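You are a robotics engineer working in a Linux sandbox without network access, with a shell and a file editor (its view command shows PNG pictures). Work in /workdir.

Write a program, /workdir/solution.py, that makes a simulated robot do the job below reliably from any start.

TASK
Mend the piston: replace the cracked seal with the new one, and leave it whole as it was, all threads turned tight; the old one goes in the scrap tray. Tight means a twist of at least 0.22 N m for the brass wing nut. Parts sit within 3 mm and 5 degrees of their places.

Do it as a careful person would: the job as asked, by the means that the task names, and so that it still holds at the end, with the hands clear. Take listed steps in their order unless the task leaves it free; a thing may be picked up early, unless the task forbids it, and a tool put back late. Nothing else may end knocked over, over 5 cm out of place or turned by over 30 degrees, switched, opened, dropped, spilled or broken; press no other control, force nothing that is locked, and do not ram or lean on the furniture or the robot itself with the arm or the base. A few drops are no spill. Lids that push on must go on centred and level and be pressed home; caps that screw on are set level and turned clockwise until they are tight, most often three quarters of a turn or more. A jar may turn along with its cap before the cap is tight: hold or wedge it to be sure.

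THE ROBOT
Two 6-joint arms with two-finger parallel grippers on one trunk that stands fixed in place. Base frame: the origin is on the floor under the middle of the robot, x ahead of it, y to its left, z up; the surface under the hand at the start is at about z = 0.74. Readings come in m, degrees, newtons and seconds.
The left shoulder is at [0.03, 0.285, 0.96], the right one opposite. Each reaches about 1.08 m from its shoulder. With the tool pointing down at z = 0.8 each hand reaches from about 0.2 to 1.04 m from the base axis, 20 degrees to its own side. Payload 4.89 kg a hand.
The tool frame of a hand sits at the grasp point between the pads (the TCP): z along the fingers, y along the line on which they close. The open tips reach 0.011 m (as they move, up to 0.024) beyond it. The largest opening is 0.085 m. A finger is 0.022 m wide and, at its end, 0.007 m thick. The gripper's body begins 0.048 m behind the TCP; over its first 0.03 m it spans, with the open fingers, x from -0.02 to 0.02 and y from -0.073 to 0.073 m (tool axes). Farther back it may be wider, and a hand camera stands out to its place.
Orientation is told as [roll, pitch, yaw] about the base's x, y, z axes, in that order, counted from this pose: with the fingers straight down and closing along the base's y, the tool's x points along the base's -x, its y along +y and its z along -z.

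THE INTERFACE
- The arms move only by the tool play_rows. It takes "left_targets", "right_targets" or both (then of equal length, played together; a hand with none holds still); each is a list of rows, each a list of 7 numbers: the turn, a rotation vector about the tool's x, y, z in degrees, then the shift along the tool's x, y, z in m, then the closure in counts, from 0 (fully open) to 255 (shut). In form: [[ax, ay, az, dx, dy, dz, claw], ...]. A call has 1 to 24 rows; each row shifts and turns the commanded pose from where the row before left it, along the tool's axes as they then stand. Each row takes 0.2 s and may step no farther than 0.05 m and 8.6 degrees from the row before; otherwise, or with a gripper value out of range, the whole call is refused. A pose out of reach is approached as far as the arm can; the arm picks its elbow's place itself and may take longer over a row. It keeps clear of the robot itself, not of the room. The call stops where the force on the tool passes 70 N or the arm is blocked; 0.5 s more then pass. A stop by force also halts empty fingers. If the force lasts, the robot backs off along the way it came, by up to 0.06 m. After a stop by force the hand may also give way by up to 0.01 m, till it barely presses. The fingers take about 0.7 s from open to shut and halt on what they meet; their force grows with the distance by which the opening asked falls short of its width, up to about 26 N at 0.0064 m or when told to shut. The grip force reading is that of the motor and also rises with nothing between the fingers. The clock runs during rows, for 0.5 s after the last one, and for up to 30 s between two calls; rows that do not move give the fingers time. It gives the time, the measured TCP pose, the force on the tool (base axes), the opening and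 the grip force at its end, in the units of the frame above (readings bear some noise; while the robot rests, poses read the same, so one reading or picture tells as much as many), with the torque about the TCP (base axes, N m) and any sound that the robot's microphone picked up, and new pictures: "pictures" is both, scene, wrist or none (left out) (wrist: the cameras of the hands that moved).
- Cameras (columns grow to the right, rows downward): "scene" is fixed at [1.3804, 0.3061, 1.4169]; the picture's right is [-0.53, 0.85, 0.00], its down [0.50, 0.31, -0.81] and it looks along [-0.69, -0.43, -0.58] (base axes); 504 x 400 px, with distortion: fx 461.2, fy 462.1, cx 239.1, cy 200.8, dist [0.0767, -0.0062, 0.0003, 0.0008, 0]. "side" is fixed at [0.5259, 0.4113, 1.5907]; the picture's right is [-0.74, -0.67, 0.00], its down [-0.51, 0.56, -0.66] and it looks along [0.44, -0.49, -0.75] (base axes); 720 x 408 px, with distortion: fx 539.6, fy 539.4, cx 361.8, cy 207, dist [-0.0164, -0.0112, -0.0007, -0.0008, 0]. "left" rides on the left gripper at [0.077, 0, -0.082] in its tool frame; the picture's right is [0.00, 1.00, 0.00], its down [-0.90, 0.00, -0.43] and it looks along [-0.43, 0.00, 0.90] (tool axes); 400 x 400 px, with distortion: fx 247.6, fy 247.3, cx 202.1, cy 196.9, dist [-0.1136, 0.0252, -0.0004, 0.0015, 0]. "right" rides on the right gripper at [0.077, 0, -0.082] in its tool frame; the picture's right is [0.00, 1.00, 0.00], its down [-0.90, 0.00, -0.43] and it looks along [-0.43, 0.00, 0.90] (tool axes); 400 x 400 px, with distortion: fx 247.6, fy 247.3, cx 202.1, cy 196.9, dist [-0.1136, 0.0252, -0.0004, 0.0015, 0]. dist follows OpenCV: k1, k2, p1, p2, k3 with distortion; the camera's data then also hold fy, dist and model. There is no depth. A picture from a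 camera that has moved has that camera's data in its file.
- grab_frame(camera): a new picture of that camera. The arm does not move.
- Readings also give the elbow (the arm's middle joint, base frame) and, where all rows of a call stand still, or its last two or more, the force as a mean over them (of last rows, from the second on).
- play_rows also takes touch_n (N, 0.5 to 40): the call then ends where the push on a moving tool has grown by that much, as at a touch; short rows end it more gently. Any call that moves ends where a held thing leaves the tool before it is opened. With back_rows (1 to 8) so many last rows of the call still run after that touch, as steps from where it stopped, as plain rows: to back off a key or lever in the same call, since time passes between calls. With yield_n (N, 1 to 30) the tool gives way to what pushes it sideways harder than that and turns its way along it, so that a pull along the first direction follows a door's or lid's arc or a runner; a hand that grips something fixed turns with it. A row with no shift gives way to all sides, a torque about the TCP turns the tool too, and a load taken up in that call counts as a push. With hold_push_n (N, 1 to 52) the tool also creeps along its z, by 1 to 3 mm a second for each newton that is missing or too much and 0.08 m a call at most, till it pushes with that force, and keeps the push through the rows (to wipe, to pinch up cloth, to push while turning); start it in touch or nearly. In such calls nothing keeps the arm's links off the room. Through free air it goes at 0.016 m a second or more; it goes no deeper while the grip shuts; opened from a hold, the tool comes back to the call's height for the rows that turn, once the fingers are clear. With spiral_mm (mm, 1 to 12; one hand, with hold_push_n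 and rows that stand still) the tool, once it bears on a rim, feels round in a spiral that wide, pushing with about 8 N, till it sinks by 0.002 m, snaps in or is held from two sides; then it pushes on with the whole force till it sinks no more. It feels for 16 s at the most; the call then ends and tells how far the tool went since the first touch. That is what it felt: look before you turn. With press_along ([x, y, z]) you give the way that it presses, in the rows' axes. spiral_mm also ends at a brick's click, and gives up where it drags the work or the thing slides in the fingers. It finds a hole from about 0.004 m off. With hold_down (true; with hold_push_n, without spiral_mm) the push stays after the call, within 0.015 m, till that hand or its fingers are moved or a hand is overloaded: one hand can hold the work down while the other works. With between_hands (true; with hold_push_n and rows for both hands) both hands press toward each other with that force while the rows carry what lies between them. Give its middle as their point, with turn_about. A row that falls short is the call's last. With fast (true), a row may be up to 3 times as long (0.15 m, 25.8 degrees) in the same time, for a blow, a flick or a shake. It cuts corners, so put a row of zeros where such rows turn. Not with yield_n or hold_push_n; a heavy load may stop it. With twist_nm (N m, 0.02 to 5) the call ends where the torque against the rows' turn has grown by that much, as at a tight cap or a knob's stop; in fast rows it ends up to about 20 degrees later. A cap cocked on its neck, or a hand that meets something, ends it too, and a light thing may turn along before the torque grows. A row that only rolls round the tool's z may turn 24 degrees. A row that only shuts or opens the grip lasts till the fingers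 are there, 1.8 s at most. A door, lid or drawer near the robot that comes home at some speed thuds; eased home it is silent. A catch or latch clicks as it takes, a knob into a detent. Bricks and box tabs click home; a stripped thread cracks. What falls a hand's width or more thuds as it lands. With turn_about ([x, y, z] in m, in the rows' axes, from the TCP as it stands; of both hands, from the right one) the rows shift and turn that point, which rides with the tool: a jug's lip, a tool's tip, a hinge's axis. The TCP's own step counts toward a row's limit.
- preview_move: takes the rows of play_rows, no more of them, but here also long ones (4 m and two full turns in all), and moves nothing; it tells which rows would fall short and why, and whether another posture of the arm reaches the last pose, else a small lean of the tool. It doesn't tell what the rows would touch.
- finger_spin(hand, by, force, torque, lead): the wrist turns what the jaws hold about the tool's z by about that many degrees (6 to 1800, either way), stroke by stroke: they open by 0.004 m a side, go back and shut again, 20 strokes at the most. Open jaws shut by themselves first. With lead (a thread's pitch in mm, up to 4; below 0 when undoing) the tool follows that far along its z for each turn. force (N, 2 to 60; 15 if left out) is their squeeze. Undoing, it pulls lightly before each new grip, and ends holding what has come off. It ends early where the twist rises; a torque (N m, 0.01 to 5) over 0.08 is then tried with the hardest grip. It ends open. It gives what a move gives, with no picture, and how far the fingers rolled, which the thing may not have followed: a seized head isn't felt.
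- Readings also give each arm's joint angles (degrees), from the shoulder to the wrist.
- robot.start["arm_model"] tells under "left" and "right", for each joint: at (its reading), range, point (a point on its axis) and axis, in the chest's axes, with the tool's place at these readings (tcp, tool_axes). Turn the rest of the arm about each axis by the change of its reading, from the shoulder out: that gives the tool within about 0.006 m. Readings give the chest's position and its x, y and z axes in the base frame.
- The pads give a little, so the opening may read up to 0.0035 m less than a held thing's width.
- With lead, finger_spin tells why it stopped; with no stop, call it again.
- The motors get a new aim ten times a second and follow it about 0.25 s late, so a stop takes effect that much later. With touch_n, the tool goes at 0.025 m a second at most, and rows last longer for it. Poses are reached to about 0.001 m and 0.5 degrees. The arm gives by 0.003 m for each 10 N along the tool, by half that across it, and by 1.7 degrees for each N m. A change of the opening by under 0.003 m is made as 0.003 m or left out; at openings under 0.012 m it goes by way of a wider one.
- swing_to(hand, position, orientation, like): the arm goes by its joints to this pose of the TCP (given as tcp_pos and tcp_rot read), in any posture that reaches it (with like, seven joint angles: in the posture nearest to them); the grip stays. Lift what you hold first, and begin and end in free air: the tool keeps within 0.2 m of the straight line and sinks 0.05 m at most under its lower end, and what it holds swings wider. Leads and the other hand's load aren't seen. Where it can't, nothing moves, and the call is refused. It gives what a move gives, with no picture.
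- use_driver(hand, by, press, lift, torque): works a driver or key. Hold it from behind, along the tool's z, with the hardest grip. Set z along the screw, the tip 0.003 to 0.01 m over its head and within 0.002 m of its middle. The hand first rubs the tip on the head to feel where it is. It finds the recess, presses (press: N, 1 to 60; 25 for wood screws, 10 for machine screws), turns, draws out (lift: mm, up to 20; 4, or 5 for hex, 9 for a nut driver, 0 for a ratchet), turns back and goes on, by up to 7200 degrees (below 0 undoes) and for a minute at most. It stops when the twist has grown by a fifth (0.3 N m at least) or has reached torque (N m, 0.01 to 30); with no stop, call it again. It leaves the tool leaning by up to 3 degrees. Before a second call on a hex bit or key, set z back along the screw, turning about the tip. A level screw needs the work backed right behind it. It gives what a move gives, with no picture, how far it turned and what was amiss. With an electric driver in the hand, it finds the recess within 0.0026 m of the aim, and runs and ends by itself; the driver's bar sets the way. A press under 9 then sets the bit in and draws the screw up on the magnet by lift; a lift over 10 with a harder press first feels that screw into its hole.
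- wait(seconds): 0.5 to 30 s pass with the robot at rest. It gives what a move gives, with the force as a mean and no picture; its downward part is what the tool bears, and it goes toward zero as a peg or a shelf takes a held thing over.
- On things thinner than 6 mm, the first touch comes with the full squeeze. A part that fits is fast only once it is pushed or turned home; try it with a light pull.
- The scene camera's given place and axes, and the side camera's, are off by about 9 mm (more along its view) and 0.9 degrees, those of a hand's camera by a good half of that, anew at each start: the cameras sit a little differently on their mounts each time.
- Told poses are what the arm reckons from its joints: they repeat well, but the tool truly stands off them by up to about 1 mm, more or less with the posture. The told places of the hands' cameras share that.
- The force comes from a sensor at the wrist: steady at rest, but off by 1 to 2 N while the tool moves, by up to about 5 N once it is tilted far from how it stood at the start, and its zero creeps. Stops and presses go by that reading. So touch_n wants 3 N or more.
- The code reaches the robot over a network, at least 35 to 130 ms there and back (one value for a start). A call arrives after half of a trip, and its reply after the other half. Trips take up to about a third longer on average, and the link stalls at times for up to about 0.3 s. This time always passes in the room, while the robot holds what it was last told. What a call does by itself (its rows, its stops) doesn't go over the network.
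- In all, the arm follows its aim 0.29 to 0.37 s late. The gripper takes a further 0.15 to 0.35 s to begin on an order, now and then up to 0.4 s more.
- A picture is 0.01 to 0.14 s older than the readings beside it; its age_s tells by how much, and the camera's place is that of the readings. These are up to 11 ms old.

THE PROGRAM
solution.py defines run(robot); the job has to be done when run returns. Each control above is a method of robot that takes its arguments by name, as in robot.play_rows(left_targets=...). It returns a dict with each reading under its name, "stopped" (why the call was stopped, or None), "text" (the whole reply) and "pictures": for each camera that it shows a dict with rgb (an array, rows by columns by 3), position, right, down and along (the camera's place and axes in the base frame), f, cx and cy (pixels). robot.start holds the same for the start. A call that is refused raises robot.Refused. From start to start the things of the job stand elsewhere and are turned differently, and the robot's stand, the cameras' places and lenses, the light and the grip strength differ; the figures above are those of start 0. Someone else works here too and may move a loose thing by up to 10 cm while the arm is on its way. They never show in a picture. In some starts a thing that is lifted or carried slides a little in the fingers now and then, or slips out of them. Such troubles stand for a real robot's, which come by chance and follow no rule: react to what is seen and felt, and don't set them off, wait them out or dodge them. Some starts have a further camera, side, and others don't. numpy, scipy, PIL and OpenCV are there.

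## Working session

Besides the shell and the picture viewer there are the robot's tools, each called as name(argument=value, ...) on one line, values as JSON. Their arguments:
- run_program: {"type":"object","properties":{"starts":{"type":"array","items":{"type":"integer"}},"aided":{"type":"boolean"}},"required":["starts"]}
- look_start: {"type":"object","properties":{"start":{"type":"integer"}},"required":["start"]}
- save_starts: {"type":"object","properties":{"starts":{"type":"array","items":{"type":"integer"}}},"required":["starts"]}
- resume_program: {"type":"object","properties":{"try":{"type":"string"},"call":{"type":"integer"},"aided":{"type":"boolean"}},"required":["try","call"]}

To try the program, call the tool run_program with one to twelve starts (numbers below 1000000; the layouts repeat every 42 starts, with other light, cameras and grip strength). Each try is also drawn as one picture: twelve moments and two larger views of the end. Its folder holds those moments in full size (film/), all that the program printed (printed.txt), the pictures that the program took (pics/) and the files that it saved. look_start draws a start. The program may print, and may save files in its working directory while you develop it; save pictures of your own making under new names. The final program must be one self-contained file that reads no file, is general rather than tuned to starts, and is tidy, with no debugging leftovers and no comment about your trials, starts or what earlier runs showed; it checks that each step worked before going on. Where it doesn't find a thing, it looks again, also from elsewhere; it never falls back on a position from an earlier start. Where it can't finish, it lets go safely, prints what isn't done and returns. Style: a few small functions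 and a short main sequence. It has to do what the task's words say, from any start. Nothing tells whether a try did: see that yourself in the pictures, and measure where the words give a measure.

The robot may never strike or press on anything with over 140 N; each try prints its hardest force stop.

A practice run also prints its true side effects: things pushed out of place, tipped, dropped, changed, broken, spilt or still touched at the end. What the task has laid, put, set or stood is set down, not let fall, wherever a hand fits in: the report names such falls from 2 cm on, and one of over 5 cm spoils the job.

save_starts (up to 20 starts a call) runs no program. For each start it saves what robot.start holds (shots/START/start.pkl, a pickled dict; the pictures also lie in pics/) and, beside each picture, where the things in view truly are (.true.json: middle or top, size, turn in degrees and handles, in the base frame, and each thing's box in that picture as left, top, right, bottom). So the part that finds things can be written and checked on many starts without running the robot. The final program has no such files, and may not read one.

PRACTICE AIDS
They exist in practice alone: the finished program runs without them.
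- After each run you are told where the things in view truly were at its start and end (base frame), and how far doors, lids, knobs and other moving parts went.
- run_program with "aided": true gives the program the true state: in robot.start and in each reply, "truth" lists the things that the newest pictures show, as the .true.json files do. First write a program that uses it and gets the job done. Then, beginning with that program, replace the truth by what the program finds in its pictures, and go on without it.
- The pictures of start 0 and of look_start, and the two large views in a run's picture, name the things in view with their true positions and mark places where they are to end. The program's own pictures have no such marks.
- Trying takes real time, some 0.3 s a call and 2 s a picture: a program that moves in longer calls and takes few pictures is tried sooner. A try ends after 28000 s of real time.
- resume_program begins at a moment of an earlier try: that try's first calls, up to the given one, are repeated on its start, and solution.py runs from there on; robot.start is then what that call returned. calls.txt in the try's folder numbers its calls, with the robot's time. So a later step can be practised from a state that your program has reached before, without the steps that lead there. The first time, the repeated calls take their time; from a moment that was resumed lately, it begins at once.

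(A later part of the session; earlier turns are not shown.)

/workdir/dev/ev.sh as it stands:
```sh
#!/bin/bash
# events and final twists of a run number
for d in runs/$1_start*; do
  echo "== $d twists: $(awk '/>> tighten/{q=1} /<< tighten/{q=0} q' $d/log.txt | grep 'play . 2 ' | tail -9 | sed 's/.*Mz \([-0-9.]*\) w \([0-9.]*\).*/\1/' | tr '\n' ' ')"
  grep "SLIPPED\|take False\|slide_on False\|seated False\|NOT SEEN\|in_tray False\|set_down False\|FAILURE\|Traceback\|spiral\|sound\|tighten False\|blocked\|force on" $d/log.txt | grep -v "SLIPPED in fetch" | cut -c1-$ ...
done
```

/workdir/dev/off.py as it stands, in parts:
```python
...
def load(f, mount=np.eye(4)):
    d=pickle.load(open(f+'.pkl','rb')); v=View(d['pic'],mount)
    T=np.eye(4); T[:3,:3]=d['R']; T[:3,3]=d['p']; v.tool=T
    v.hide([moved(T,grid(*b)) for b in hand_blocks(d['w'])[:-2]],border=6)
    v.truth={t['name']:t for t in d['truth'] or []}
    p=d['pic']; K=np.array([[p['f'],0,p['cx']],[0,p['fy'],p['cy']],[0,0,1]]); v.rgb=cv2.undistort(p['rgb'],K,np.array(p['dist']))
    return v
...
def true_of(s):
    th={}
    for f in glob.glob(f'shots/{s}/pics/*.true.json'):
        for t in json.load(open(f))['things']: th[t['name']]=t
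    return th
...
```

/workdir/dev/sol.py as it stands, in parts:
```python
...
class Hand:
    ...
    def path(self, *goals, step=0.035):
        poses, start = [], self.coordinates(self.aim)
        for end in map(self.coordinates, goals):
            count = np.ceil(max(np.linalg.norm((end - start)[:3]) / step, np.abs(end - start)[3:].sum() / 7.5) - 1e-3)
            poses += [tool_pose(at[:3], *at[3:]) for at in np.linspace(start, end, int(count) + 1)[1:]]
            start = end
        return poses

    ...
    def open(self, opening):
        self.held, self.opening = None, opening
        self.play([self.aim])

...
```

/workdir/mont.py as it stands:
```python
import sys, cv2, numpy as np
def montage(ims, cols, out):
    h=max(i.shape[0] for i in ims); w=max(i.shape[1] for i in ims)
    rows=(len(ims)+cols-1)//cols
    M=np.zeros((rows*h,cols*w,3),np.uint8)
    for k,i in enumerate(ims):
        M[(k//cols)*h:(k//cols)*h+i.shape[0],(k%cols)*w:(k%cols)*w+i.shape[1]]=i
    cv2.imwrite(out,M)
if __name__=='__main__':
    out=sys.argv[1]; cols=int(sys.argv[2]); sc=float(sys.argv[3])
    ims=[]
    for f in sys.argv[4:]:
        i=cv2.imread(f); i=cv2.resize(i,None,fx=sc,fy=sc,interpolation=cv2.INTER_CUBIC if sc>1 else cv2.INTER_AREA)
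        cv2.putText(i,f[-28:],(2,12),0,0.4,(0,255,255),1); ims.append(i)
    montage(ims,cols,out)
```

View /workdir/runs/016_start63/film.png

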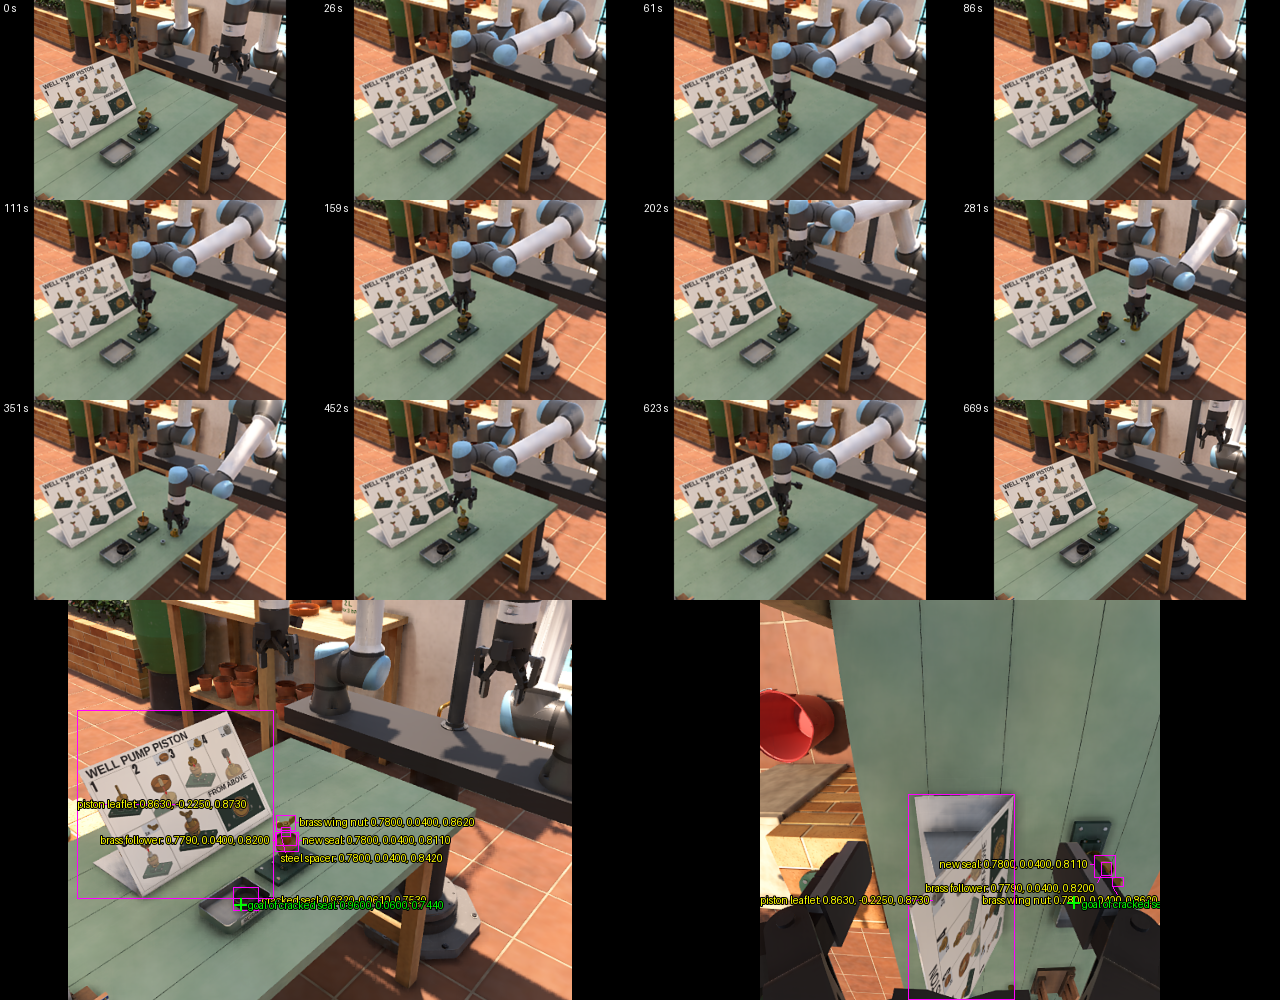

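```bash
cd /workdir && sed -i 's/\\|force on" /\\|leant" /; s/| grep -v "SLIPPED in fetch"/| grep -v "SLIPPED in fetch" | awk '"'"'!(\/leant\/ \&\& n++)'"'"'/' dev/ev.sh; for s in 63 66; do head -4 runs/016_start$s/log.txt | cut -c1-520; done; grep -l "leant\|stops so far" runs/01[2346]_*/log.txt; for d in runs/01[346]_*; do echo $d $(grep -m1 "play r" $d/log.txt | cut -c1-110); done | cut -c1-150; grep -A45 ">> refit follower" runs/016_start67/log.txt | cut -c1-175
```

```text
   0.0 c0  >> survey
   1.7 c1    play r 8  [518.0 -233.2 1099.9] [0.1 -0.4] e [144.8 17.4 -30.3] F [-0.6 -0.1 -0.4] Mz 0.01 w 85.2 q4 98 the right forearm leant on something, up to 36 N stops so far: 1 stopped in row 6 (right hand): the arm was blocked; the commanded pose is now the measured one
   4.9 c2    play l 12  [759.2 0.1 1070.1] [0.0 0.1] e [-0.8 0.1 0.1] F [0.4 0.7 -0.9] Mz 0.05 w 85.2 q4 31 the right forearm leant on something, up to 11 N stops so far: 1
   4.9 c3    look 1
   0.0 c0  >> survey
   2.2 c1    play r 7  [568.8 -315.6 1096.0] [0.1 -0.0] e [168.7 -2.2 -33.8] F [0.4 -0.7 -0.5] Mz 0.00 w 85.3 q4 95 the right forearm leant on something, up to 40 N stops so far: 1 stopped in row 5 (right hand): the arm was blocked; the commanded pose is now the measured one
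   5.4 c2    play l 12  [758.9 -0.5 1070.4] [-0.1 0.1] e [-1.1 -0.5 0.4] F [-0.5 0.7 0.1] Mz 0.00 w 85.3 q4 31 stops so far: 1
   5.4 c3    look 1
runs/014_start22/log.txt
runs/016_start63/log.txt
runs/016_start66/log.txt
runs/013_start0 1.5 c1 play r 4 [375.0 -252.6 1129.6] [-0.1 -0.2] e [0.1 0.3 -0.5] F [0.6 -0.2 0.0] Mz -0.01 w 85.1 q4
runs/013_start1 1.4 c1 play r 3 [389.2 -284.2 1129.5] [0.0 -0.3] e [-0.1 -0.0 -0.6] F [0.1 -0.1 0.5] Mz 0.01 w 85.1 q4
runs/013_start13 1.9 c1 play r 6 [396.4 -303.1 1130.1] [-0.1 -0.2] e [0.0 -0.1 -0.1] F [0.6 0.3 -0.1] Mz -0.01 w 85.2 q4
runs/013_start2 1.9 c1 play r 6 [356.3 -222.2 1129.5] [0.0 -0.2] e [0.1 -0.1 -0.5] F [0.3 0.1 -0.2] Mz 0.01 w 85.1 q4 1
runs/013_start26 2.4 c1 play r 8 [398.8 -311.5 1129.7] [0.0 -0.2] e [-0.3 -0.2 -0.2] F [0.0 0.1 0.2] Mz -0.01 w 85.2 q4
runs/013_start28 1.7 c1 play r 5 [371.0 -245.3 1129.9] [-0.0 -0.1] e [0.8 0.0 -0.1] F [-0.3 0.1 0.0] Mz 0.00 w 85.0 q4 1
runs/013_start3 1.9 c1 play r 6 [395.8 -302.4 1130.1] [-0.0 -0.2] e [-0.4 0.2 0.2] F [0.2 -0.8 -0.1] Mz 0.00 w 85.2 q4
runs/013_start32 1.3 c1 play r 3 [410.3 -353.2 1129.8] [-0.0 -0.2] e [0.3 0.5 -0.3] F [-0.1 0.0 0.0] Mz 0.02 w 85.1 q4 1
runs/013_start40 1.8 c1 play r 5 [361.9 -231.5 1130.1] [0.0 -0.2] e [-0.2 0.0 0.1] F [0.1 -0.1 0.3] Mz -0.01 w 85.1 q4 1
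runs/013_start7 2.2 c1 play r 7 [394.0 -295.1 1129.6] [-0.1 -0.1] e [0.2 0.4 -0.3] F [-0.1 0.3 -0.3] Mz 0.00 w 85.3 q4
runs/014_start0 1.5 c1 play r 4 [375.0 -252.6 1129.6] [-0.1 -0.2] e [0.1 0.3 -0.5] F [0.6 -0.2 0.0] Mz -0.01 w 85.1 q4
runs/014_start12 1.5 c1 play r 4 [384.4 -274.0 1129.7] [0.0 -0.2] e [-0.7 0.1 -0.3] F [0.5 -0.1 -0.6] Mz -0.04 w 85.1 q4
runs/014_start17 1.9 c1 play r 6 [405.9 -334.9 1130.1] [-0.0 -0.2] e [-0.0 -0.1 0.1] F [-0.2 -0.1 -0.4] Mz 0.00 w 85.3 q
runs/014_start18 2.0 c1 play r 6 [408.0 -342.9 1130.3] [-0.0 -0.1] e [0.1 0.2 0.2] F [0.2 -0.4 0.0] Mz 0.02 w 85.3 q4 11
runs/014_start22 1.5 c1 play r 3 [385.3 -275.6 1129.8] [-0.0 0.0] e [-0.3 0.3 -0.4] F [0.7 -0.1 -0.1] Mz 0.01 w 85.3 q4
runs/014_start26 2.4 c1 play r 8 [399.3 -311.1 1129.8] [-0.0 -0.2] e [0.2 0.2 -0.1] F [0.1 0.2 0.0] Mz -0.02 w 85.2 q4 1
runs/014_start28 1.7 c1 play r 5 [371.0 -245.3 1129.9] [-0.0 -0.1] e [0.8 0.0 -0.1] F [-0.3 0.1 0.0] Mz 0.00 w 85.0 q4 1
runs/014_start33 1.8 c1 play r 5 [366.3 -238.2 1130.1] [-0.2 -0.2] e [-0.1 -0.3 0.0] F [0.7 0.2 -1.4] Mz -0.02 w 85.3 q4
runs/014_start40 1.7 c1 play r 5 [362.3 -232.0 1130.0] [0.0 -0.2] e [0.2 -0.5 0.0] F [0.3 -0.2 0.0] Mz 0.00 w 85.1 q4 11
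runs/014_start7 2.2 c1 play r 7 [393.5 -295.4 1129.6] [-0.2 -0.1] e [-0.3 0.1 -0.3] F [-0.1 0.3 0.0] Mz 0.00 w 85.3 q4
runs/014_start8 1.8 c1 play r 5 [394.7 -298.2 1129.9] [0.0 -0.1] e [-0.4 0.4 0.0] F [0.0 0.4 -0.1] Mz 0.00 w 85.1 q4 11
runs/014_start9 2.0 c1 play r 6 [401.5 -317.4 1130.1] [0.0 -0.1] e [0.3 0.4 0.2] F [0.2 0.4 -0.2] Mz 0.01 w 85.1 q4 110
runs/016_start52 2.1 c1 play r 7 [338.9 -198.4 1130.0] [0.0 -0.2] e [0.2 -0.1 0.1] F [0.1 0.1 -0.1] Mz -0.01 w 85.1 q4 1
runs/016_start56 2.1 c1 play r 7 [333.0 -190.8 1130.1] [0.0 -0.2] e [-0.2 0.5 0.0] F [0.4 0.9 -0.4] Mz 0.00 w 85.3 q4 11
runs/016_start57 2.5 c1 play r 9 [401.1 -317.2 1129.8] [-0.1 -0.1] e [0.1 0.2 -0.3] F [1.1 -0.2 0.2] Mz 0.01 w 85.1 q4 1
runs/016_start58 1.5 c1 play r 4 [390.0 -286.1 1130.0] [-0.1 -0.2] e [0.1 0.1 0.0] F [1.4 0.3 -0.3] Mz -0.01 w 85.1 q4 1
runs/016_start61 2.1 c1 play r 7 [399.3 -311.0 1129.9] [0.0 -0.3] e [0.1 0.1 0.0] F [0.4 0.8 -1.1] Mz 0.00 w 85.2 q4 110
runs/016_start62 2.1 c1 play r 7 [377.5 -258.9 1129.5] [-0.1 -0.2] e [-0.1 0.2 -0.6] F [-0.3 -0.8 -0.3] Mz -0.01 w 85.0
runs/016_start63 1.7 c1 play r 8 [518.0 -233.2 1099.9] [0.1 -0.4] e [144.8 17.4 -30.3] F [-0.6 -0.1 -0.4] Mz 0.01 w 85.2
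runs/016_start65 1.8 c1 play r 5 [365.7 -236.4 1129.9] [-0.1 0.0] e [0.3 -0.0 -0.2] F [0.3 0.1 -0.2] Mz 0.00 w 85.3 q4 1
runs/016_start66 2.2 c1 play r 7 [568.8 -315.6 1096.0] [0.1 -0.0] e [168.7 -2.2 -33.8] F [0.4 -0.7 -0.5] Mz 0.00 w 85.3
runs/016_start67 1.5 c1 play r 4 [353.6 -218.6 1130.1] [0.0 -0.1] e [-0.0 -0.1 0.0] F [0.1 0.1 -0.4] Mz -0.02 w 85.2 q4
runs/016_start69 1.3 c1 play r 3 [357.1 -223.5 1130.2] [0.0 -0.3] e [-0.1 0.6 0.2] F [0.0 -0.1 -0.2] Mz 0.00 w 85.3 q4 1
runs/016_start71 1.9 c1 play r 6 [347.4 -210.7 1129.7] [-0.1 -0.2] e [-0.5 -0.5 -0.3] F [0.3 -0.4 -0.1] Mz -0.01 w 85.3
 267.1 c146  >> refit follower
 267.1 c146    >> fetch follower
 267.1 c146      >> pick_up follower
 269.7 c147        play l 9  [600.7 -49.5 854.6] [-0.0 0.1] e [0.5 -0.7 -0.6] F [0.1 -0.9 0.2] Mz 0.01 w 85.2 q4 82 
 269.7 c148        look 9
 269.7 c148        SPOT follower 0.90 [601.9 -48.3 754.0] tilt 0 yaw 0 ('err [1.9 0.7 0.0]', 0, 175.0)
 269.7 c148        >> take follower
 271.7 c149          play l 2  [601.9 -49.0 829.1] [-0.0 0.1] e [-0.0 -0.7 0.3] F [0.5 -0.6 0.2] Mz 0.01 w 49.9 q4 82 
 274.9 c150          play l 12 {'touch_n': 4} [603.1 -48.9 778.3] [-0.0 0.1] e [1.2 -0.6 -0.5] F [0.5 -0.6 0.3] Mz 0.02 w 49.9 q4 84 
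 276.8 c151          play l 1  [603.1 -48.9 778.4] [-0.0 0.1] e [1.2 -0.6 -0.4] F [0.7 -0.8 0.2] Mz 0.02 w 0.0 q4 84 
 278.3 c152          play l 1  [603.1 -48.9 778.4] [-0.0 0.1] e [1.2 -0.6 -0.4] F [0.4 -0.5 0.2] Mz 0.02 w 49.6 q4 84 
 280.4 c153          play l 7  [602.5 -48.9 915.2] [0.0 0.0] e [0.6 -0.6 0.2] F [0.4 -0.8 -0.1] Mz 0.01 w 49.6 q4 78 
 280.4 c153          << take False
 280.4 c153      >> pick_up follower
 281.8 c154        play l 3  [602.7 -49.1 853.0] [-0.0 0.1] e [0.8 -0.8 -0.8] F [0.8 -0.6 0.3] Mz 0.01 w 85.2 q4 81 
 282.9 c155        play l 2  [602.2 -48.0 854.0] [-0.0 0.1] e [0.3 0.3 0.2] F [0.7 -0.6 0.3] Mz 0.01 w 85.2 q4 82 
 282.9 c156        look 10
 282.9 c156        SPOT follower 0.90 [552.4 0.7 754.0] tilt 0 yaw 0 ('err [1.4 1.7 0.0]', 0, -171.0)
 282.9 c156      >> pick_up follower
 285.4 c157        play l 7  [552.6 1.3 854.0] [-0.0 0.1] e [0.2 0.6 0.2] F [0.5 -0.9 0.3] Mz 0.02 w 85.2 q4 96 
 285.4 c158        look 11
 285.4 c158        SPOT follower 0.90 [552.8 0.0 754.0] tilt 0 yaw 0 ('err [1.8 1.0 0.0]', 0, -171.0)
 285.4 c158        >> take follower
 287.4 c159          play l 2  [553.2 0.0 829.2] [-0.0 0.1] e [0.4 -0.0 0.4] F [0.4 -0.5 0.4] Mz 0.01 w 50.4 q4 96 
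 290.3 c160          play l 11 {'touch_n': 4} [552.9 0.7 778.9] [-0.0 0.1] e [0.1 0.7 0.1] F [0.6 -0.8 0.2] Mz 0.02 w 50.4 q4 98 
 291.8 c161          play l 1  [553.0 0.6 779.0] [-0.0 0.1] e [0.2 0.6 0.2] F [0.6 -1.0 0.5] Mz 0.02 w 23.6 q4 98 
 291.8 c161          << take True
 294.0 c162        play l 7  [552.6 0.4 915.7] [-0.0 0.1] e [-0.2 0.4 0.7] F [0.4 -0.6 -1.8] Mz 0.00 w 23.6 q4 92 
 294.0 c162    >> slide_on
 296.5 c163      play l 9  [780.6 41.3 908.5] [-0.0 0.1] e [0.4 0.5 0.5] F [0.3 -0.6 -1.4] Mz 0.01 w 23.6 q4 54 
 298.2 c164      play l 15 {'touch_n': 4} [780.5 40.5 892.7] [-0.0 -0.2] e [0.3 -0.3 51.7] F [0.4 -0.6 -1.7] Mz 0.01 w 23.6 q4 55 stopped in row 6 (left hand): the force on th
 298.2 c164      << slide_on False
 299.4 c165    play l 2  [779.9 41.7 915.1] [-0.0 -0.2] e [-0.3 0.9 0.1] F [0.6 -0.8 -1.4] Mz 0.00 w 23.6 q4 54 
 299.4 c165    >> set_down
 302.3 c166      play l 8  [750.1 -79.3 814.7] [-0.0 -0.3] e [-0.2 -0.1 0.6] F [0.3 -0.5 -1.4] Mz 0.03 w 23.6 q4 48 
 304.9 c167      play l 11 {'touch_n': 4} [750.7 -79.3 778.7] [-0.0 -0.2] e [0.4 -0.1 9.6] F [0.5 -0.5 -1.1] Mz 0.03 w 23.6 q4 49 stopped in row 10 (left hand): the force on t
 306.4 c168      play l 1  [750.2 -79.5 778.7] [-0.0 -0.2] e [-0.1 -0.3 0.0] F [0.6 -0.5 0.2] Mz 0.03 w 32.9 q4 49 
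 308.6 c169      play l 7  [749.9 -78.9 915.6] [-0.0 -0.3] e [-0.4 0.3 0.6] F [0.8 -0.8 -0.2] Mz 0.01 w 33.1 q4 41 
 308.6 c169      << set_down True
 308.6 c169    >> fetch follower
 308.6 c169      >> pick_up follower
 309.9 c170        play l 3  [750.0 -79.0 853.1] [-0.0 -0.1] e [-0.6 0.3 -0.3] F [0.7 -0.6 0.5] Mz 0.01 w 85.2 q4 46 
 309.9 c171        look 12
 309.9 c171        SPOT follower 0.90 [749.7 -79.5 754.0] tilt 0 yaw 0 ('err [0.7 0.5 0.0]', 0, -170.0)
 309.9 c171        >> take follower
 311.3 c172          play l 2  [749.3 -79.4 829.2] [0.0 -0.1] e [-0.4 0.1 0.4] F [0.7 -0.7 0.2] Mz 0.01 w 50.4 q4 47 
```

```bash
cd /workdir && grep -m2 "leant\|stops so far" runs/014_start22/log.txt | cut -c1-420; grep -B4 -m1 "leant\|stops so far" runs/014_start22/log.txt | cut -c1-160; grep -A62 ">> refit follower" runs/016_start67/log.txt | tail -16| cut -c1-175; cat > dev/post.py <<'E'
import pickle,sys,numpy as np
sys.path[:0]=['.','dev']
from off import true_of
for s in range(48):
    st=pickle.load(open(f'shots/{s}/start.pkl','rb')); c=true_of(s)['brass wing nut']['centre']
    print(s,c[:2],'R',np.round(st['right_tcp_pos'],2),np.round(st['right_elbow'],2),np.round(st['right_joint angles'][:4]),'L',np.round(st['left_tcp_pos'],2),list(st['pictures']))
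E
python3 dev/post.py; ls runs/016_start63/ runs/016_start63/film
```

```text
 193.8 c112      play r 10 {'touch_n': 4} [829.8 -230.0 766.4] [0.3 0.2] e [0.1 -0.0 10.5] F [-0.5 0.5 1.7] Mz 0.02 w 19.5 q4 66 the right forearm leant on something, up to 4 N stopped in row 9 (right hand): the force on the tool changed by as much as was asked; the commanded pose now lies on the row's line, as far along as the tool got
 185.2 c109        << threaded False
 186.3 c110      play r 2  [829.7 -109.7 914.8] [102.5 0.1] e [-0.2 0.3 -0.2] F [-0.4 0.1 -1.1] Mz -0.01 w 19.5 q4 48 
 186.3 c110    >> set_down
 191.4 c111      play r 19  [829.6 -230.3 800.7] [0.3 0.2] e [-0.1 -0.3 -0.2] F [-0.2 0.4 -0.3] Mz 0.01 w 19.5 q4 66 
 193.8 c112      play r 10 {'touch_n': 4} [829.8 -230.0 766.4] [0.3 0.2] e [0.1 -0.0 10.5] F [-0.5 0.5 1.7] Mz 0.02 w 19.5 q4 66 the right forearm leant on some
 315.5 c174          play l 1  [749.6 -79.2 778.8] [0.0 -0.1] e [-0.1 0.3 -0.0] F [0.9 -1.0 0.2] Mz 0.01 w 23.6 q4 49 
 315.5 c174          << take True
 317.6 c175        play l 7  [749.5 -79.1 915.1] [0.0 -0.1] e [-0.2 0.4 0.1] F [0.7 -0.5 -1.8] Mz 0.00 w 23.6 q4 41 
 317.6 c175    >> slide_on
 319.6 c176      play l 6  [779.9 41.4 908.0] [0.0 -0.1] e [-0.1 0.6 0.2] F [0.4 -0.6 -1.4] Mz 0.02 w 23.2 q4 54 
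 321.7 c177      play l 15 {'touch_n': 4} [780.4 41.0 882.5] [-0.0 -0.1] e [0.4 0.2 41.7] F [1.2 -1.5 -1.8] Mz 0.00 w 23.2 q4 56 stopped in row 8 (left hand): the force on the
 323.0 c178      play l 1  [780.4 40.9 882.6] [0.0 -0.1] e [0.4 0.1 0.1] F [0.6 -0.6 -0.1] Mz 0.01 w 32.9 q4 56 
 324.1 c179      play l 2  [779.4 41.0 914.4] [0.0 -0.1] e [-0.6 0.2 -0.6] F [0.9 -0.8 -0.6] Mz 0.01 w 32.9 q4 54 
 324.1 c179      << slide_on True
 324.1 c179    >> seated follower
 325.6 c180      play l 2  [779.5 41.0 914.5] [-0.0 -0.1] e [-0.6 0.2 -0.5] F [0.7 -0.6 -0.4] Mz 0.01 w 15.6 q4 54 
 329.2 c181      play l 14 {'touch_n': 8} [780.0 40.6 857.9] [-0.0 -0.1] e [-0.1 -0.2 6.1] F [0.3 -0.7 1.0] Mz 0.01 w 15.6 q4 58 stopped in row 14 (left hand): the force on th
 330.5 c182      play l 3  [779.4 40.7 914.8] [0.0 -0.1] e [-0.7 -0.1 -0.2] F [0.8 -0.8 -0.3] Mz 0.01 w 15.6 q4 54 
 330.5 c182      << seated True
 330.5 c182  >> refit spacer
 330.5 c182    >> fetch spacer
0 [0.83, -0.11] R [ 0.51 -0.24  1.11] [ 0.03 -0.42  1.38] [ 6. -4.  0. 99.] L [0.53 0.18 1.14] ['scene', 'right', 'left', 'side']
1 [0.78, -0.06] R [ 0.48 -0.28  1.13] [-0.01 -0.41  1.38] [  0.  -9.   0. 100.] L [0.53 0.19 1.06] ['scene', 'right', 'left', 'side']
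2 [0.78, 0.04] R [ 0.53 -0.19  1.14] [ 0.07 -0.41  1.38] [12.  2.  0. 88.] L [0.51 0.31 1.09] ['scene', 'right', 'left', 'side']
3 [0.83, -0.06] R [ 0.58 -0.31  1.06] [ 0.09 -0.41  1.38] [-3.  4.  0. 98.] L [0.54 0.14 1.1 ] ['scene', 'right', 'left', 'side']
4 [0.78, -0.01] R [ 0.57 -0.25  1.09] [ 0.09 -0.41  1.38] [ 4.  4.  0. 94.] L [0.56 0.29 1.06] ['scene', 'right', 'left', 'side']
5 [0.78, -0.01] R [ 0.66 -0.29  1.07] [ 0.17 -0.41  1.37] [-1. 14.  0. 84.] L [0.67 0.26 1.07] ['scene', 'right', 'left', 'side']
6 [0.78, -0.01] R [ 0.58 -0.23  1.09] [ 0.11 -0.41  1.38] [ 6.  7.  0. 90.] L [0.54 0.16 1.07] ['scene', 'right', 'left', 'side']
7 [0.78, -0.11] R [ 0.61 -0.3   1.13] [ 0.11 -0.42  1.38] [-2.  7.  0. 84.] L [0.55 0.1  1.13] ['scene', 'right', 'left', 'side']
8 [0.78, -0.11] R [ 0.56 -0.31  1.13] [ 0.07 -0.41  1.38] [-2.  1.  0. 90.] L [0.52 0.2  1.1 ] ['scene', 'right', 'left', 'side']
9 [0.78, -0.16] R [ 0.59 -0.34  1.13] [ 0.08 -0.42  1.38] [-5.  3.  0. 89.] L [0.55 0.12 1.09] ['scene', 'right', 'left', 'side']
10 [0.78, 0.04] R [ 0.62 -0.16  1.06] [ 0.18 -0.39  1.37] [13. 17.  0. 82.] L [0.52 0.21 1.15] ['scene', 'right', 'left', 'side']
11 [0.78, -0.06] R [ 0.51 -0.23  1.14] [ 0.04 -0.42  1.38] [ 7. -3.  0. 93.] L [0.62 0.19 1.09] ['scene', 'right', 'left', 'side']
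12 [0.78, -0.11] R [ 0.49 -0.27  1.09] [ 0.01 -0.42  1.38] [  2.  -7.   0. 105.] L [0.53 0.17 1.06] ['scene', 'right', 'left', 'side']
13 [0.78, -0.06] R [ 0.58 -0.31  1.13] [ 0.08 -0.41  1.39] [-3.  3.  0. 89.] L [0.57 0.22 1.06] ['scene', 'right', 'left', 'side']
14 [0.78, 0.04] R [ 0.57 -0.24  1.08] [ 0.1  -0.41  1.38] [ 5.  5.  0. 94.] L [0.54 0.34 1.14] ['scene', 'right', 'left', 'side']
15 [0.78, -0.06] R [ 0.64 -0.26  1.06] [ 0.16 -0.41  1.37] [ 3. 13.  0. 87.] L [0.53 0.17 1.15] ['scene', 'right', 'left', 'side']
16 [0.78, -0.06] R [ 0.5  -0.26  1.11] [ 0.02 -0.42  1.38] [  4.  -6.   0. 100.] L [0.58 0.19 1.13] ['scene', 'right', 'left', 'side']
17 [0.83, -0.11] R [ 0.6  -0.36  1.16] [ 0.1  -0.42  1.38] [-8.  5.  0. 83.] L [0.58 0.14 1.07] ['scene', 'right', 'left', 'side']
18 [0.83, -0.11] R [ 0.59 -0.38  1.16] [ 0.09 -0.42  1.38] [-10.   4.   0.  84.] L [0.53 0.18 1.13] ['scene', 'right', 'left', 'side']
19 [0.78, -0.06] R [ 0.67 -0.29  1.07] [ 0.18 -0.41  1.37] [-0. 16.  0. 82.] L [0.53 0.17 1.05] ['scene', 'right', 'left', 'side']
20 [0.78, -0.06] R [ 0.61 -0.28  1.14] [ 0.12 -0.41  1.38] [ 1.  8.  0. 83.] L [0.56 0.24 1.13] ['scene', 'right', 'left', 'side']
21 [0.78, 0.04] R [ 0.52 -0.21  1.05] [ 0.06 -0.41  1.38] [  9.   0.   0. 103.] L [0.53 0.31 1.07] ['scene', 'right', 'left', 'side']
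22 [0.83, -0.11] R [ 0.49 -0.27  1.14] [ 0.   -0.42  1.38] [ 2. -8.  0. 98.] L [0.54 0.14 1.16] ['scene', 'right', 'left', 'side']
23 [0.78, -0.06] R [ 0.64 -0.23  1.05] [ 0.17 -0.4   1.37] [ 5. 15.  0. 85.] L [0.62 0.29 1.06] ['scene', 'right', 'left', 'side']
24 [0.78, -0.01] R [ 0.53 -0.18  1.16] [ 0.08 -0.41  1.38] [13.  3.  0. 85.] L [0.53 0.2  1.15] ['scene', 'right', 'left', 'side']
25 [0.78, 0.04] R [ 0.53 -0.17  1.12] [ 0.09 -0.41  1.38] [14.  4.  0. 90.] L [0.5  0.25 1.16] ['scene', 'right', 'left', 'side']
26 [0.78, -0.06] R [ 0.64 -0.33  1.08] [ 0.14 -0.42  1.38] [-4. 11.  0. 86.] L [0.64 0.22 1.09] ['scene', 'right', 'left', 'side']
27 [0.78, 0.04] R [ 0.53 -0.18  1.12] [ 0.08 -0.41  1.38] [12.  2.  0. 91.] L [0.5  0.25 1.11] ['scene', 'right', 'left', 'side']
28 [0.83, -0.06] R [ 0.51 -0.23  1.16] [ 0.04 -0.42  1.38] [ 7. -2.  0. 90.] L [0.62 0.22 1.12] ['scene', 'right', 'left', 'side']
29 [0.78, 0.04] R [ 0.54 -0.13  1.13] [ 0.11 -0.4   1.38] [17.  8.  0. 84.] L [0.57 0.33 1.06] ['scene', 'right', 'left', 'side']
30 [0.78, 0.04] R [ 0.54 -0.14  1.1 ] [ 0.11 -0.4   1.38] [16.  7.  0. 90.] L [0.58 0.3  1.1 ] ['scene', 'right', 'left', 'side']
31 [0.78, -0.01] R [ 0.5  -0.26  1.14] [ 0.02 -0.42  1.38] [ 4. -6.  0. 95.] L [0.62 0.28 1.14] ['scene', 'right', 'left', 'side']
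32 [0.78, -0.11] R [ 0.51 -0.37  1.15] [ 0.   -0.4   1.38] [-11.  -8.   0.  97.] L [0.55 0.09 1.1 ] ['scene', 'right', 'left', 'side']
33 [0.83, -0.06] R [ 0.52 -0.22  1.15] [ 0.05 -0.41  1.39] [ 9. -1.  0. 90.] L [0.51 0.23 1.15] ['scene', 'right', 'left', 'side']
34 [0.78, -0.06] R [ 0.58 -0.25  1.07] [ 0.1  -0.41  1.38] [ 4.  6.  0. 94.] L [0.68 0.29 1.07] ['scene', 'right', 'left', 'side']
35 [0.78, 0.04] R [ 0.61 -0.2   1.08] [ 0.15 -0.4   1.38] [ 9. 12.  0. 85.] L [0.59 0.31 1.13] ['scene', 'right', 'left', 'side']
36 [0.78, -0.06] R [ 0.6  -0.34  1.05] [ 0.11 -0.42  1.38] [-6.  6.  0. 97.] L [0.56 0.25 1.14] ['scene', 'right', 'left', 'side']
37 [0.78, -0.06] R [ 0.63 -0.27  1.14] [ 0.14 -0.41  1.38] [ 2. 11.  0. 80.] L [0.53 0.17 1.14] ['scene', 'right', 'left', 'side']
38 [0.78, 0.04] R [ 0.56 -0.2   1.08] [ 0.1  -0.41  1.38] [ 9.  6.  0. 94.] L [0.62 0.28 1.06] ['scene', 'right', 'left', 'side']
39 [0.78, -0.11] R [ 0.61 -0.32  1.12] [ 0.12 -0.42  1.38] [-3.  8.  0. 85.] L [0.6  0.18 1.09] ['scene', 'right', 'left', 'side']
40 [0.78, 0.04] R [ 0.52 -0.2   1.16] [ 0.06 -0.41  1.39] [10.  0.  0. 88.] L [0.63 0.31 1.07] ['scene', 'right', 'left', 'side']
41 [0.78, -0.06] R [ 0.57 -0.23  1.16] [ 0.09 -0.41  1.38] [ 6.  4.  0. 84.] L [0.61 0.22 1.11] ['scene', 'right', 'left', 'side']
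42 [0.83, -0.11] R [ 0.5  -0.35  1.06] [ 0.   -0.4   1.38] [ -8.  -8.   0. 109.] L [0.64 0.26 1.07] ['scene', 'right', 'left', 'side']
43 [0.78, -0.06] R [ 0.56 -0.34  1.06] [ 0.07 -0.41  1.38] [ -7.   1.   0. 101.] L [0.6  0.19 1.09] ['scene', 'right', 'left', 'side']
44 [0.78, 0.04] R [ 0.53 -0.19  1.08] [ 0.08 -0.41  1.38] [12.  2.  0. 96.] L [0.62 0.36 1.06] ['scene', 'right', 'left', 'side']
45 [0.83, -0.06] R [ 0.57 -0.26  1.07] [ 0.09 -0.41  1.38] [ 2.  4.  0. 98.] L [0.61 0.23 1.06] ['scene', 'right', 'left', 'side']
46 [0.78, -0.01] R [ 0.69 -0.31  1.07] [ 0.19 -0.42  1.36] [-2. 18.  0. 80.] L [0.53 0.3  1.11] ['scene', 'right', 'left', 'side']
47 [0.78, -0.01] R [ 0.58 -0.29  1.06] [ 0.1  -0.41  1.38] [-1.  5.  0. 97.] L [0.51 0.23 1.15] ['scene', 'right', 'left', 'side']
runs/016_start63/:
calls.txt
film
film.png
log.txt
look001.pkl
look002.pkl
look003.pkl
look004.pkl
look005.pkl
look006.pkl
look007.pkl
look008.pkl
look009.pkl
look010.pkl
look011.pkl
look012.pkl
look013.pkl
look014.pkl
look015.pkl
look016.pkl
look017.pkl
look018.pkl
look019.pkl
pics
printed.txt
solution.py

runs/016_start63/film:
00_0s.png
01_26s.png
02_61s.png
03_86s.png
04_111s.png
05_159s.png
06_202s.png
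07_281s.png
08_351s.png
09_452s.png
10_623s.png
11_669s.png
```

look_start(start=63)

```text
time_s: 0.0
left_tcp_pos: [0.6534, 0.3532, 1.1052]
left_tcp_rot: [0.0, 0.0, 0.0]
left_ft_force: [0.0, 0.0, 0.0]
left_moment: [0.0, 0.0, 0.0]
left_gripper_width: 0.0852
left_finger_force: 0.0
left_joint angles: [-6.6, 12.3, 0.0, 81.7, 94.1, 90.0, -6.6]
left_elbow: [0.1509, 0.4229, 1.3749]
right_tcp_pos: [0.6243, -0.2228, 1.0782]
right_tcp_rot: [0.0, 0.0, 0.0]
right_ft_force: [0.0, 0.0, 0.0]
right_moment: [0.0, 0.0, 0.0]
right_gripper_width: 0.0852
right_finger_force: 0.0
right_joint angles: [6.3, 12.8, 0.0, 85.2, 98.0, 90.0, 6.3]
right_elbow: [0.1531, -0.4028, 1.374]
chest position: [0.0, -0.0001, 0.9602]
chest axes: [[1.0, -0.0002, 0.0], [0.0002, 1.0, 0.0], [0.0, 0.0, 1.0]]
pictures: runs/017_start63/pics/000_scene.png, runs/017_start63/pics/000_right.png, runs/017_start63/pics/000_left.png, runs/017_start63/pics/000_side.png
```

View /workdir/runs/017_start63/pics/000_scene.png

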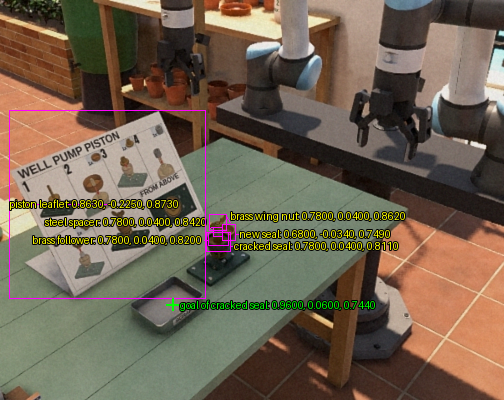

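```bash
cd /workdir && python3 - <<'E'
import cv2,numpy as np
a=cv2.imread('runs/016_start63/film/00_0s.png'); b=cv2.imread('runs/016_start63/film/11_669s.png'); c=cv2.imread('runs/016_start66/film/'+sorted(__import__('os').listdir('runs/016_start66/film'))[-1])
print(a.shape)
im=np.hstack([cv2.resize(x[:200,180:504],None,fx=2,fy=2,interpolation=cv2.INTER_CUBIC) for x in (b,c)])
cv2.imwrite('v/a.png',im)
import pickle
st=pickle.load(open('shots/0/start.pkl','rb')); print(st['arm_model']['right'])
E
ls runs/01[01]_*/ | head -30; ls runs/*/a.png runs/*/b.png runs/*/c.png 2>/dev/null
```

```text
(400, 640, 3)
{'at': [5.9, -3.73, 0.0, 98.89, 95.21, 89.93, 6.02], 'range': [[-170.0, 170.0], [-95.0, 112.0], [0.0, 0.0], [2.0, 164.0], [-66.0, 273.0], [-170.0, 170.0], [-175.0, 175.0]], 'point': [[0.06, -0.42, 0.0], [0.0458, -0.2827, 0.0], [0.0458, -0.2827, 0.0], [0.0318, -0.4159, 0.4241], [0.4201, -0.3757, 0.3889], [0.4071, -0.2494, 0.3889], [0.5066, -0.239, 0.289]], 'axis': [[0.0, 0.0, 1.0], [-0.1028, 0.9947, 0.0], [0.0, 0.0, 0.0], [-0.1028, 0.9947, 0.0], [0.1028, -0.9947, 0.0], [-0.9947, -0.1028, -0.0009], [0.0008, 0.0014, -1.0]], 'slides': [False, False, False, False, False, False, False], 'tcp': [0.5067, -0.2388, 0.1469], 'tool_axes': [[-1.0, 0.0021, -0.0008], [0.0021, 1.0, 0.0014], [0.0008, 0.0014, -1.0]]}
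runs/010_start1/:
c0_0.pkl
c0_0.png
c0_1.pkl
c0_1.png
c0_2.pkl
c0_2.png
c0_3.pkl
c0_3.png
c0_4.pkl
c0_4.png
c0_5.pkl
c0_5.png
c1_0.pkl
c1_0.png
c1_1.pkl
c1_1.png
c1_2.pkl
c1_2.png
cal0.pkl
cal0.png
cal1.pkl
cal1.png
cal2.pkl
cal2.png
cal3.pkl
cal3.png
cal4.pkl
cal4.png
cal5.pkl
runs/004_start2/a.png
runs/004_start2/b.png
runs/004_start2/c.png
runs/009_start4/a.png
runs/009_start4/b.png
runs/009_start4/c.png
runs/011_start13/a.png
runs/011_start13/b.png
runs/011_start13/c.png
runs/011_start2/a.png
runs/011_start2/b.png
runs/011_start2/c.png
runs/011_start38/a.png
runs/011_start38/b.png
runs/011_start38/c.png
runs/011_start9/a.png
runs/011_start9/b.png
runs/011_start9/c.png
```

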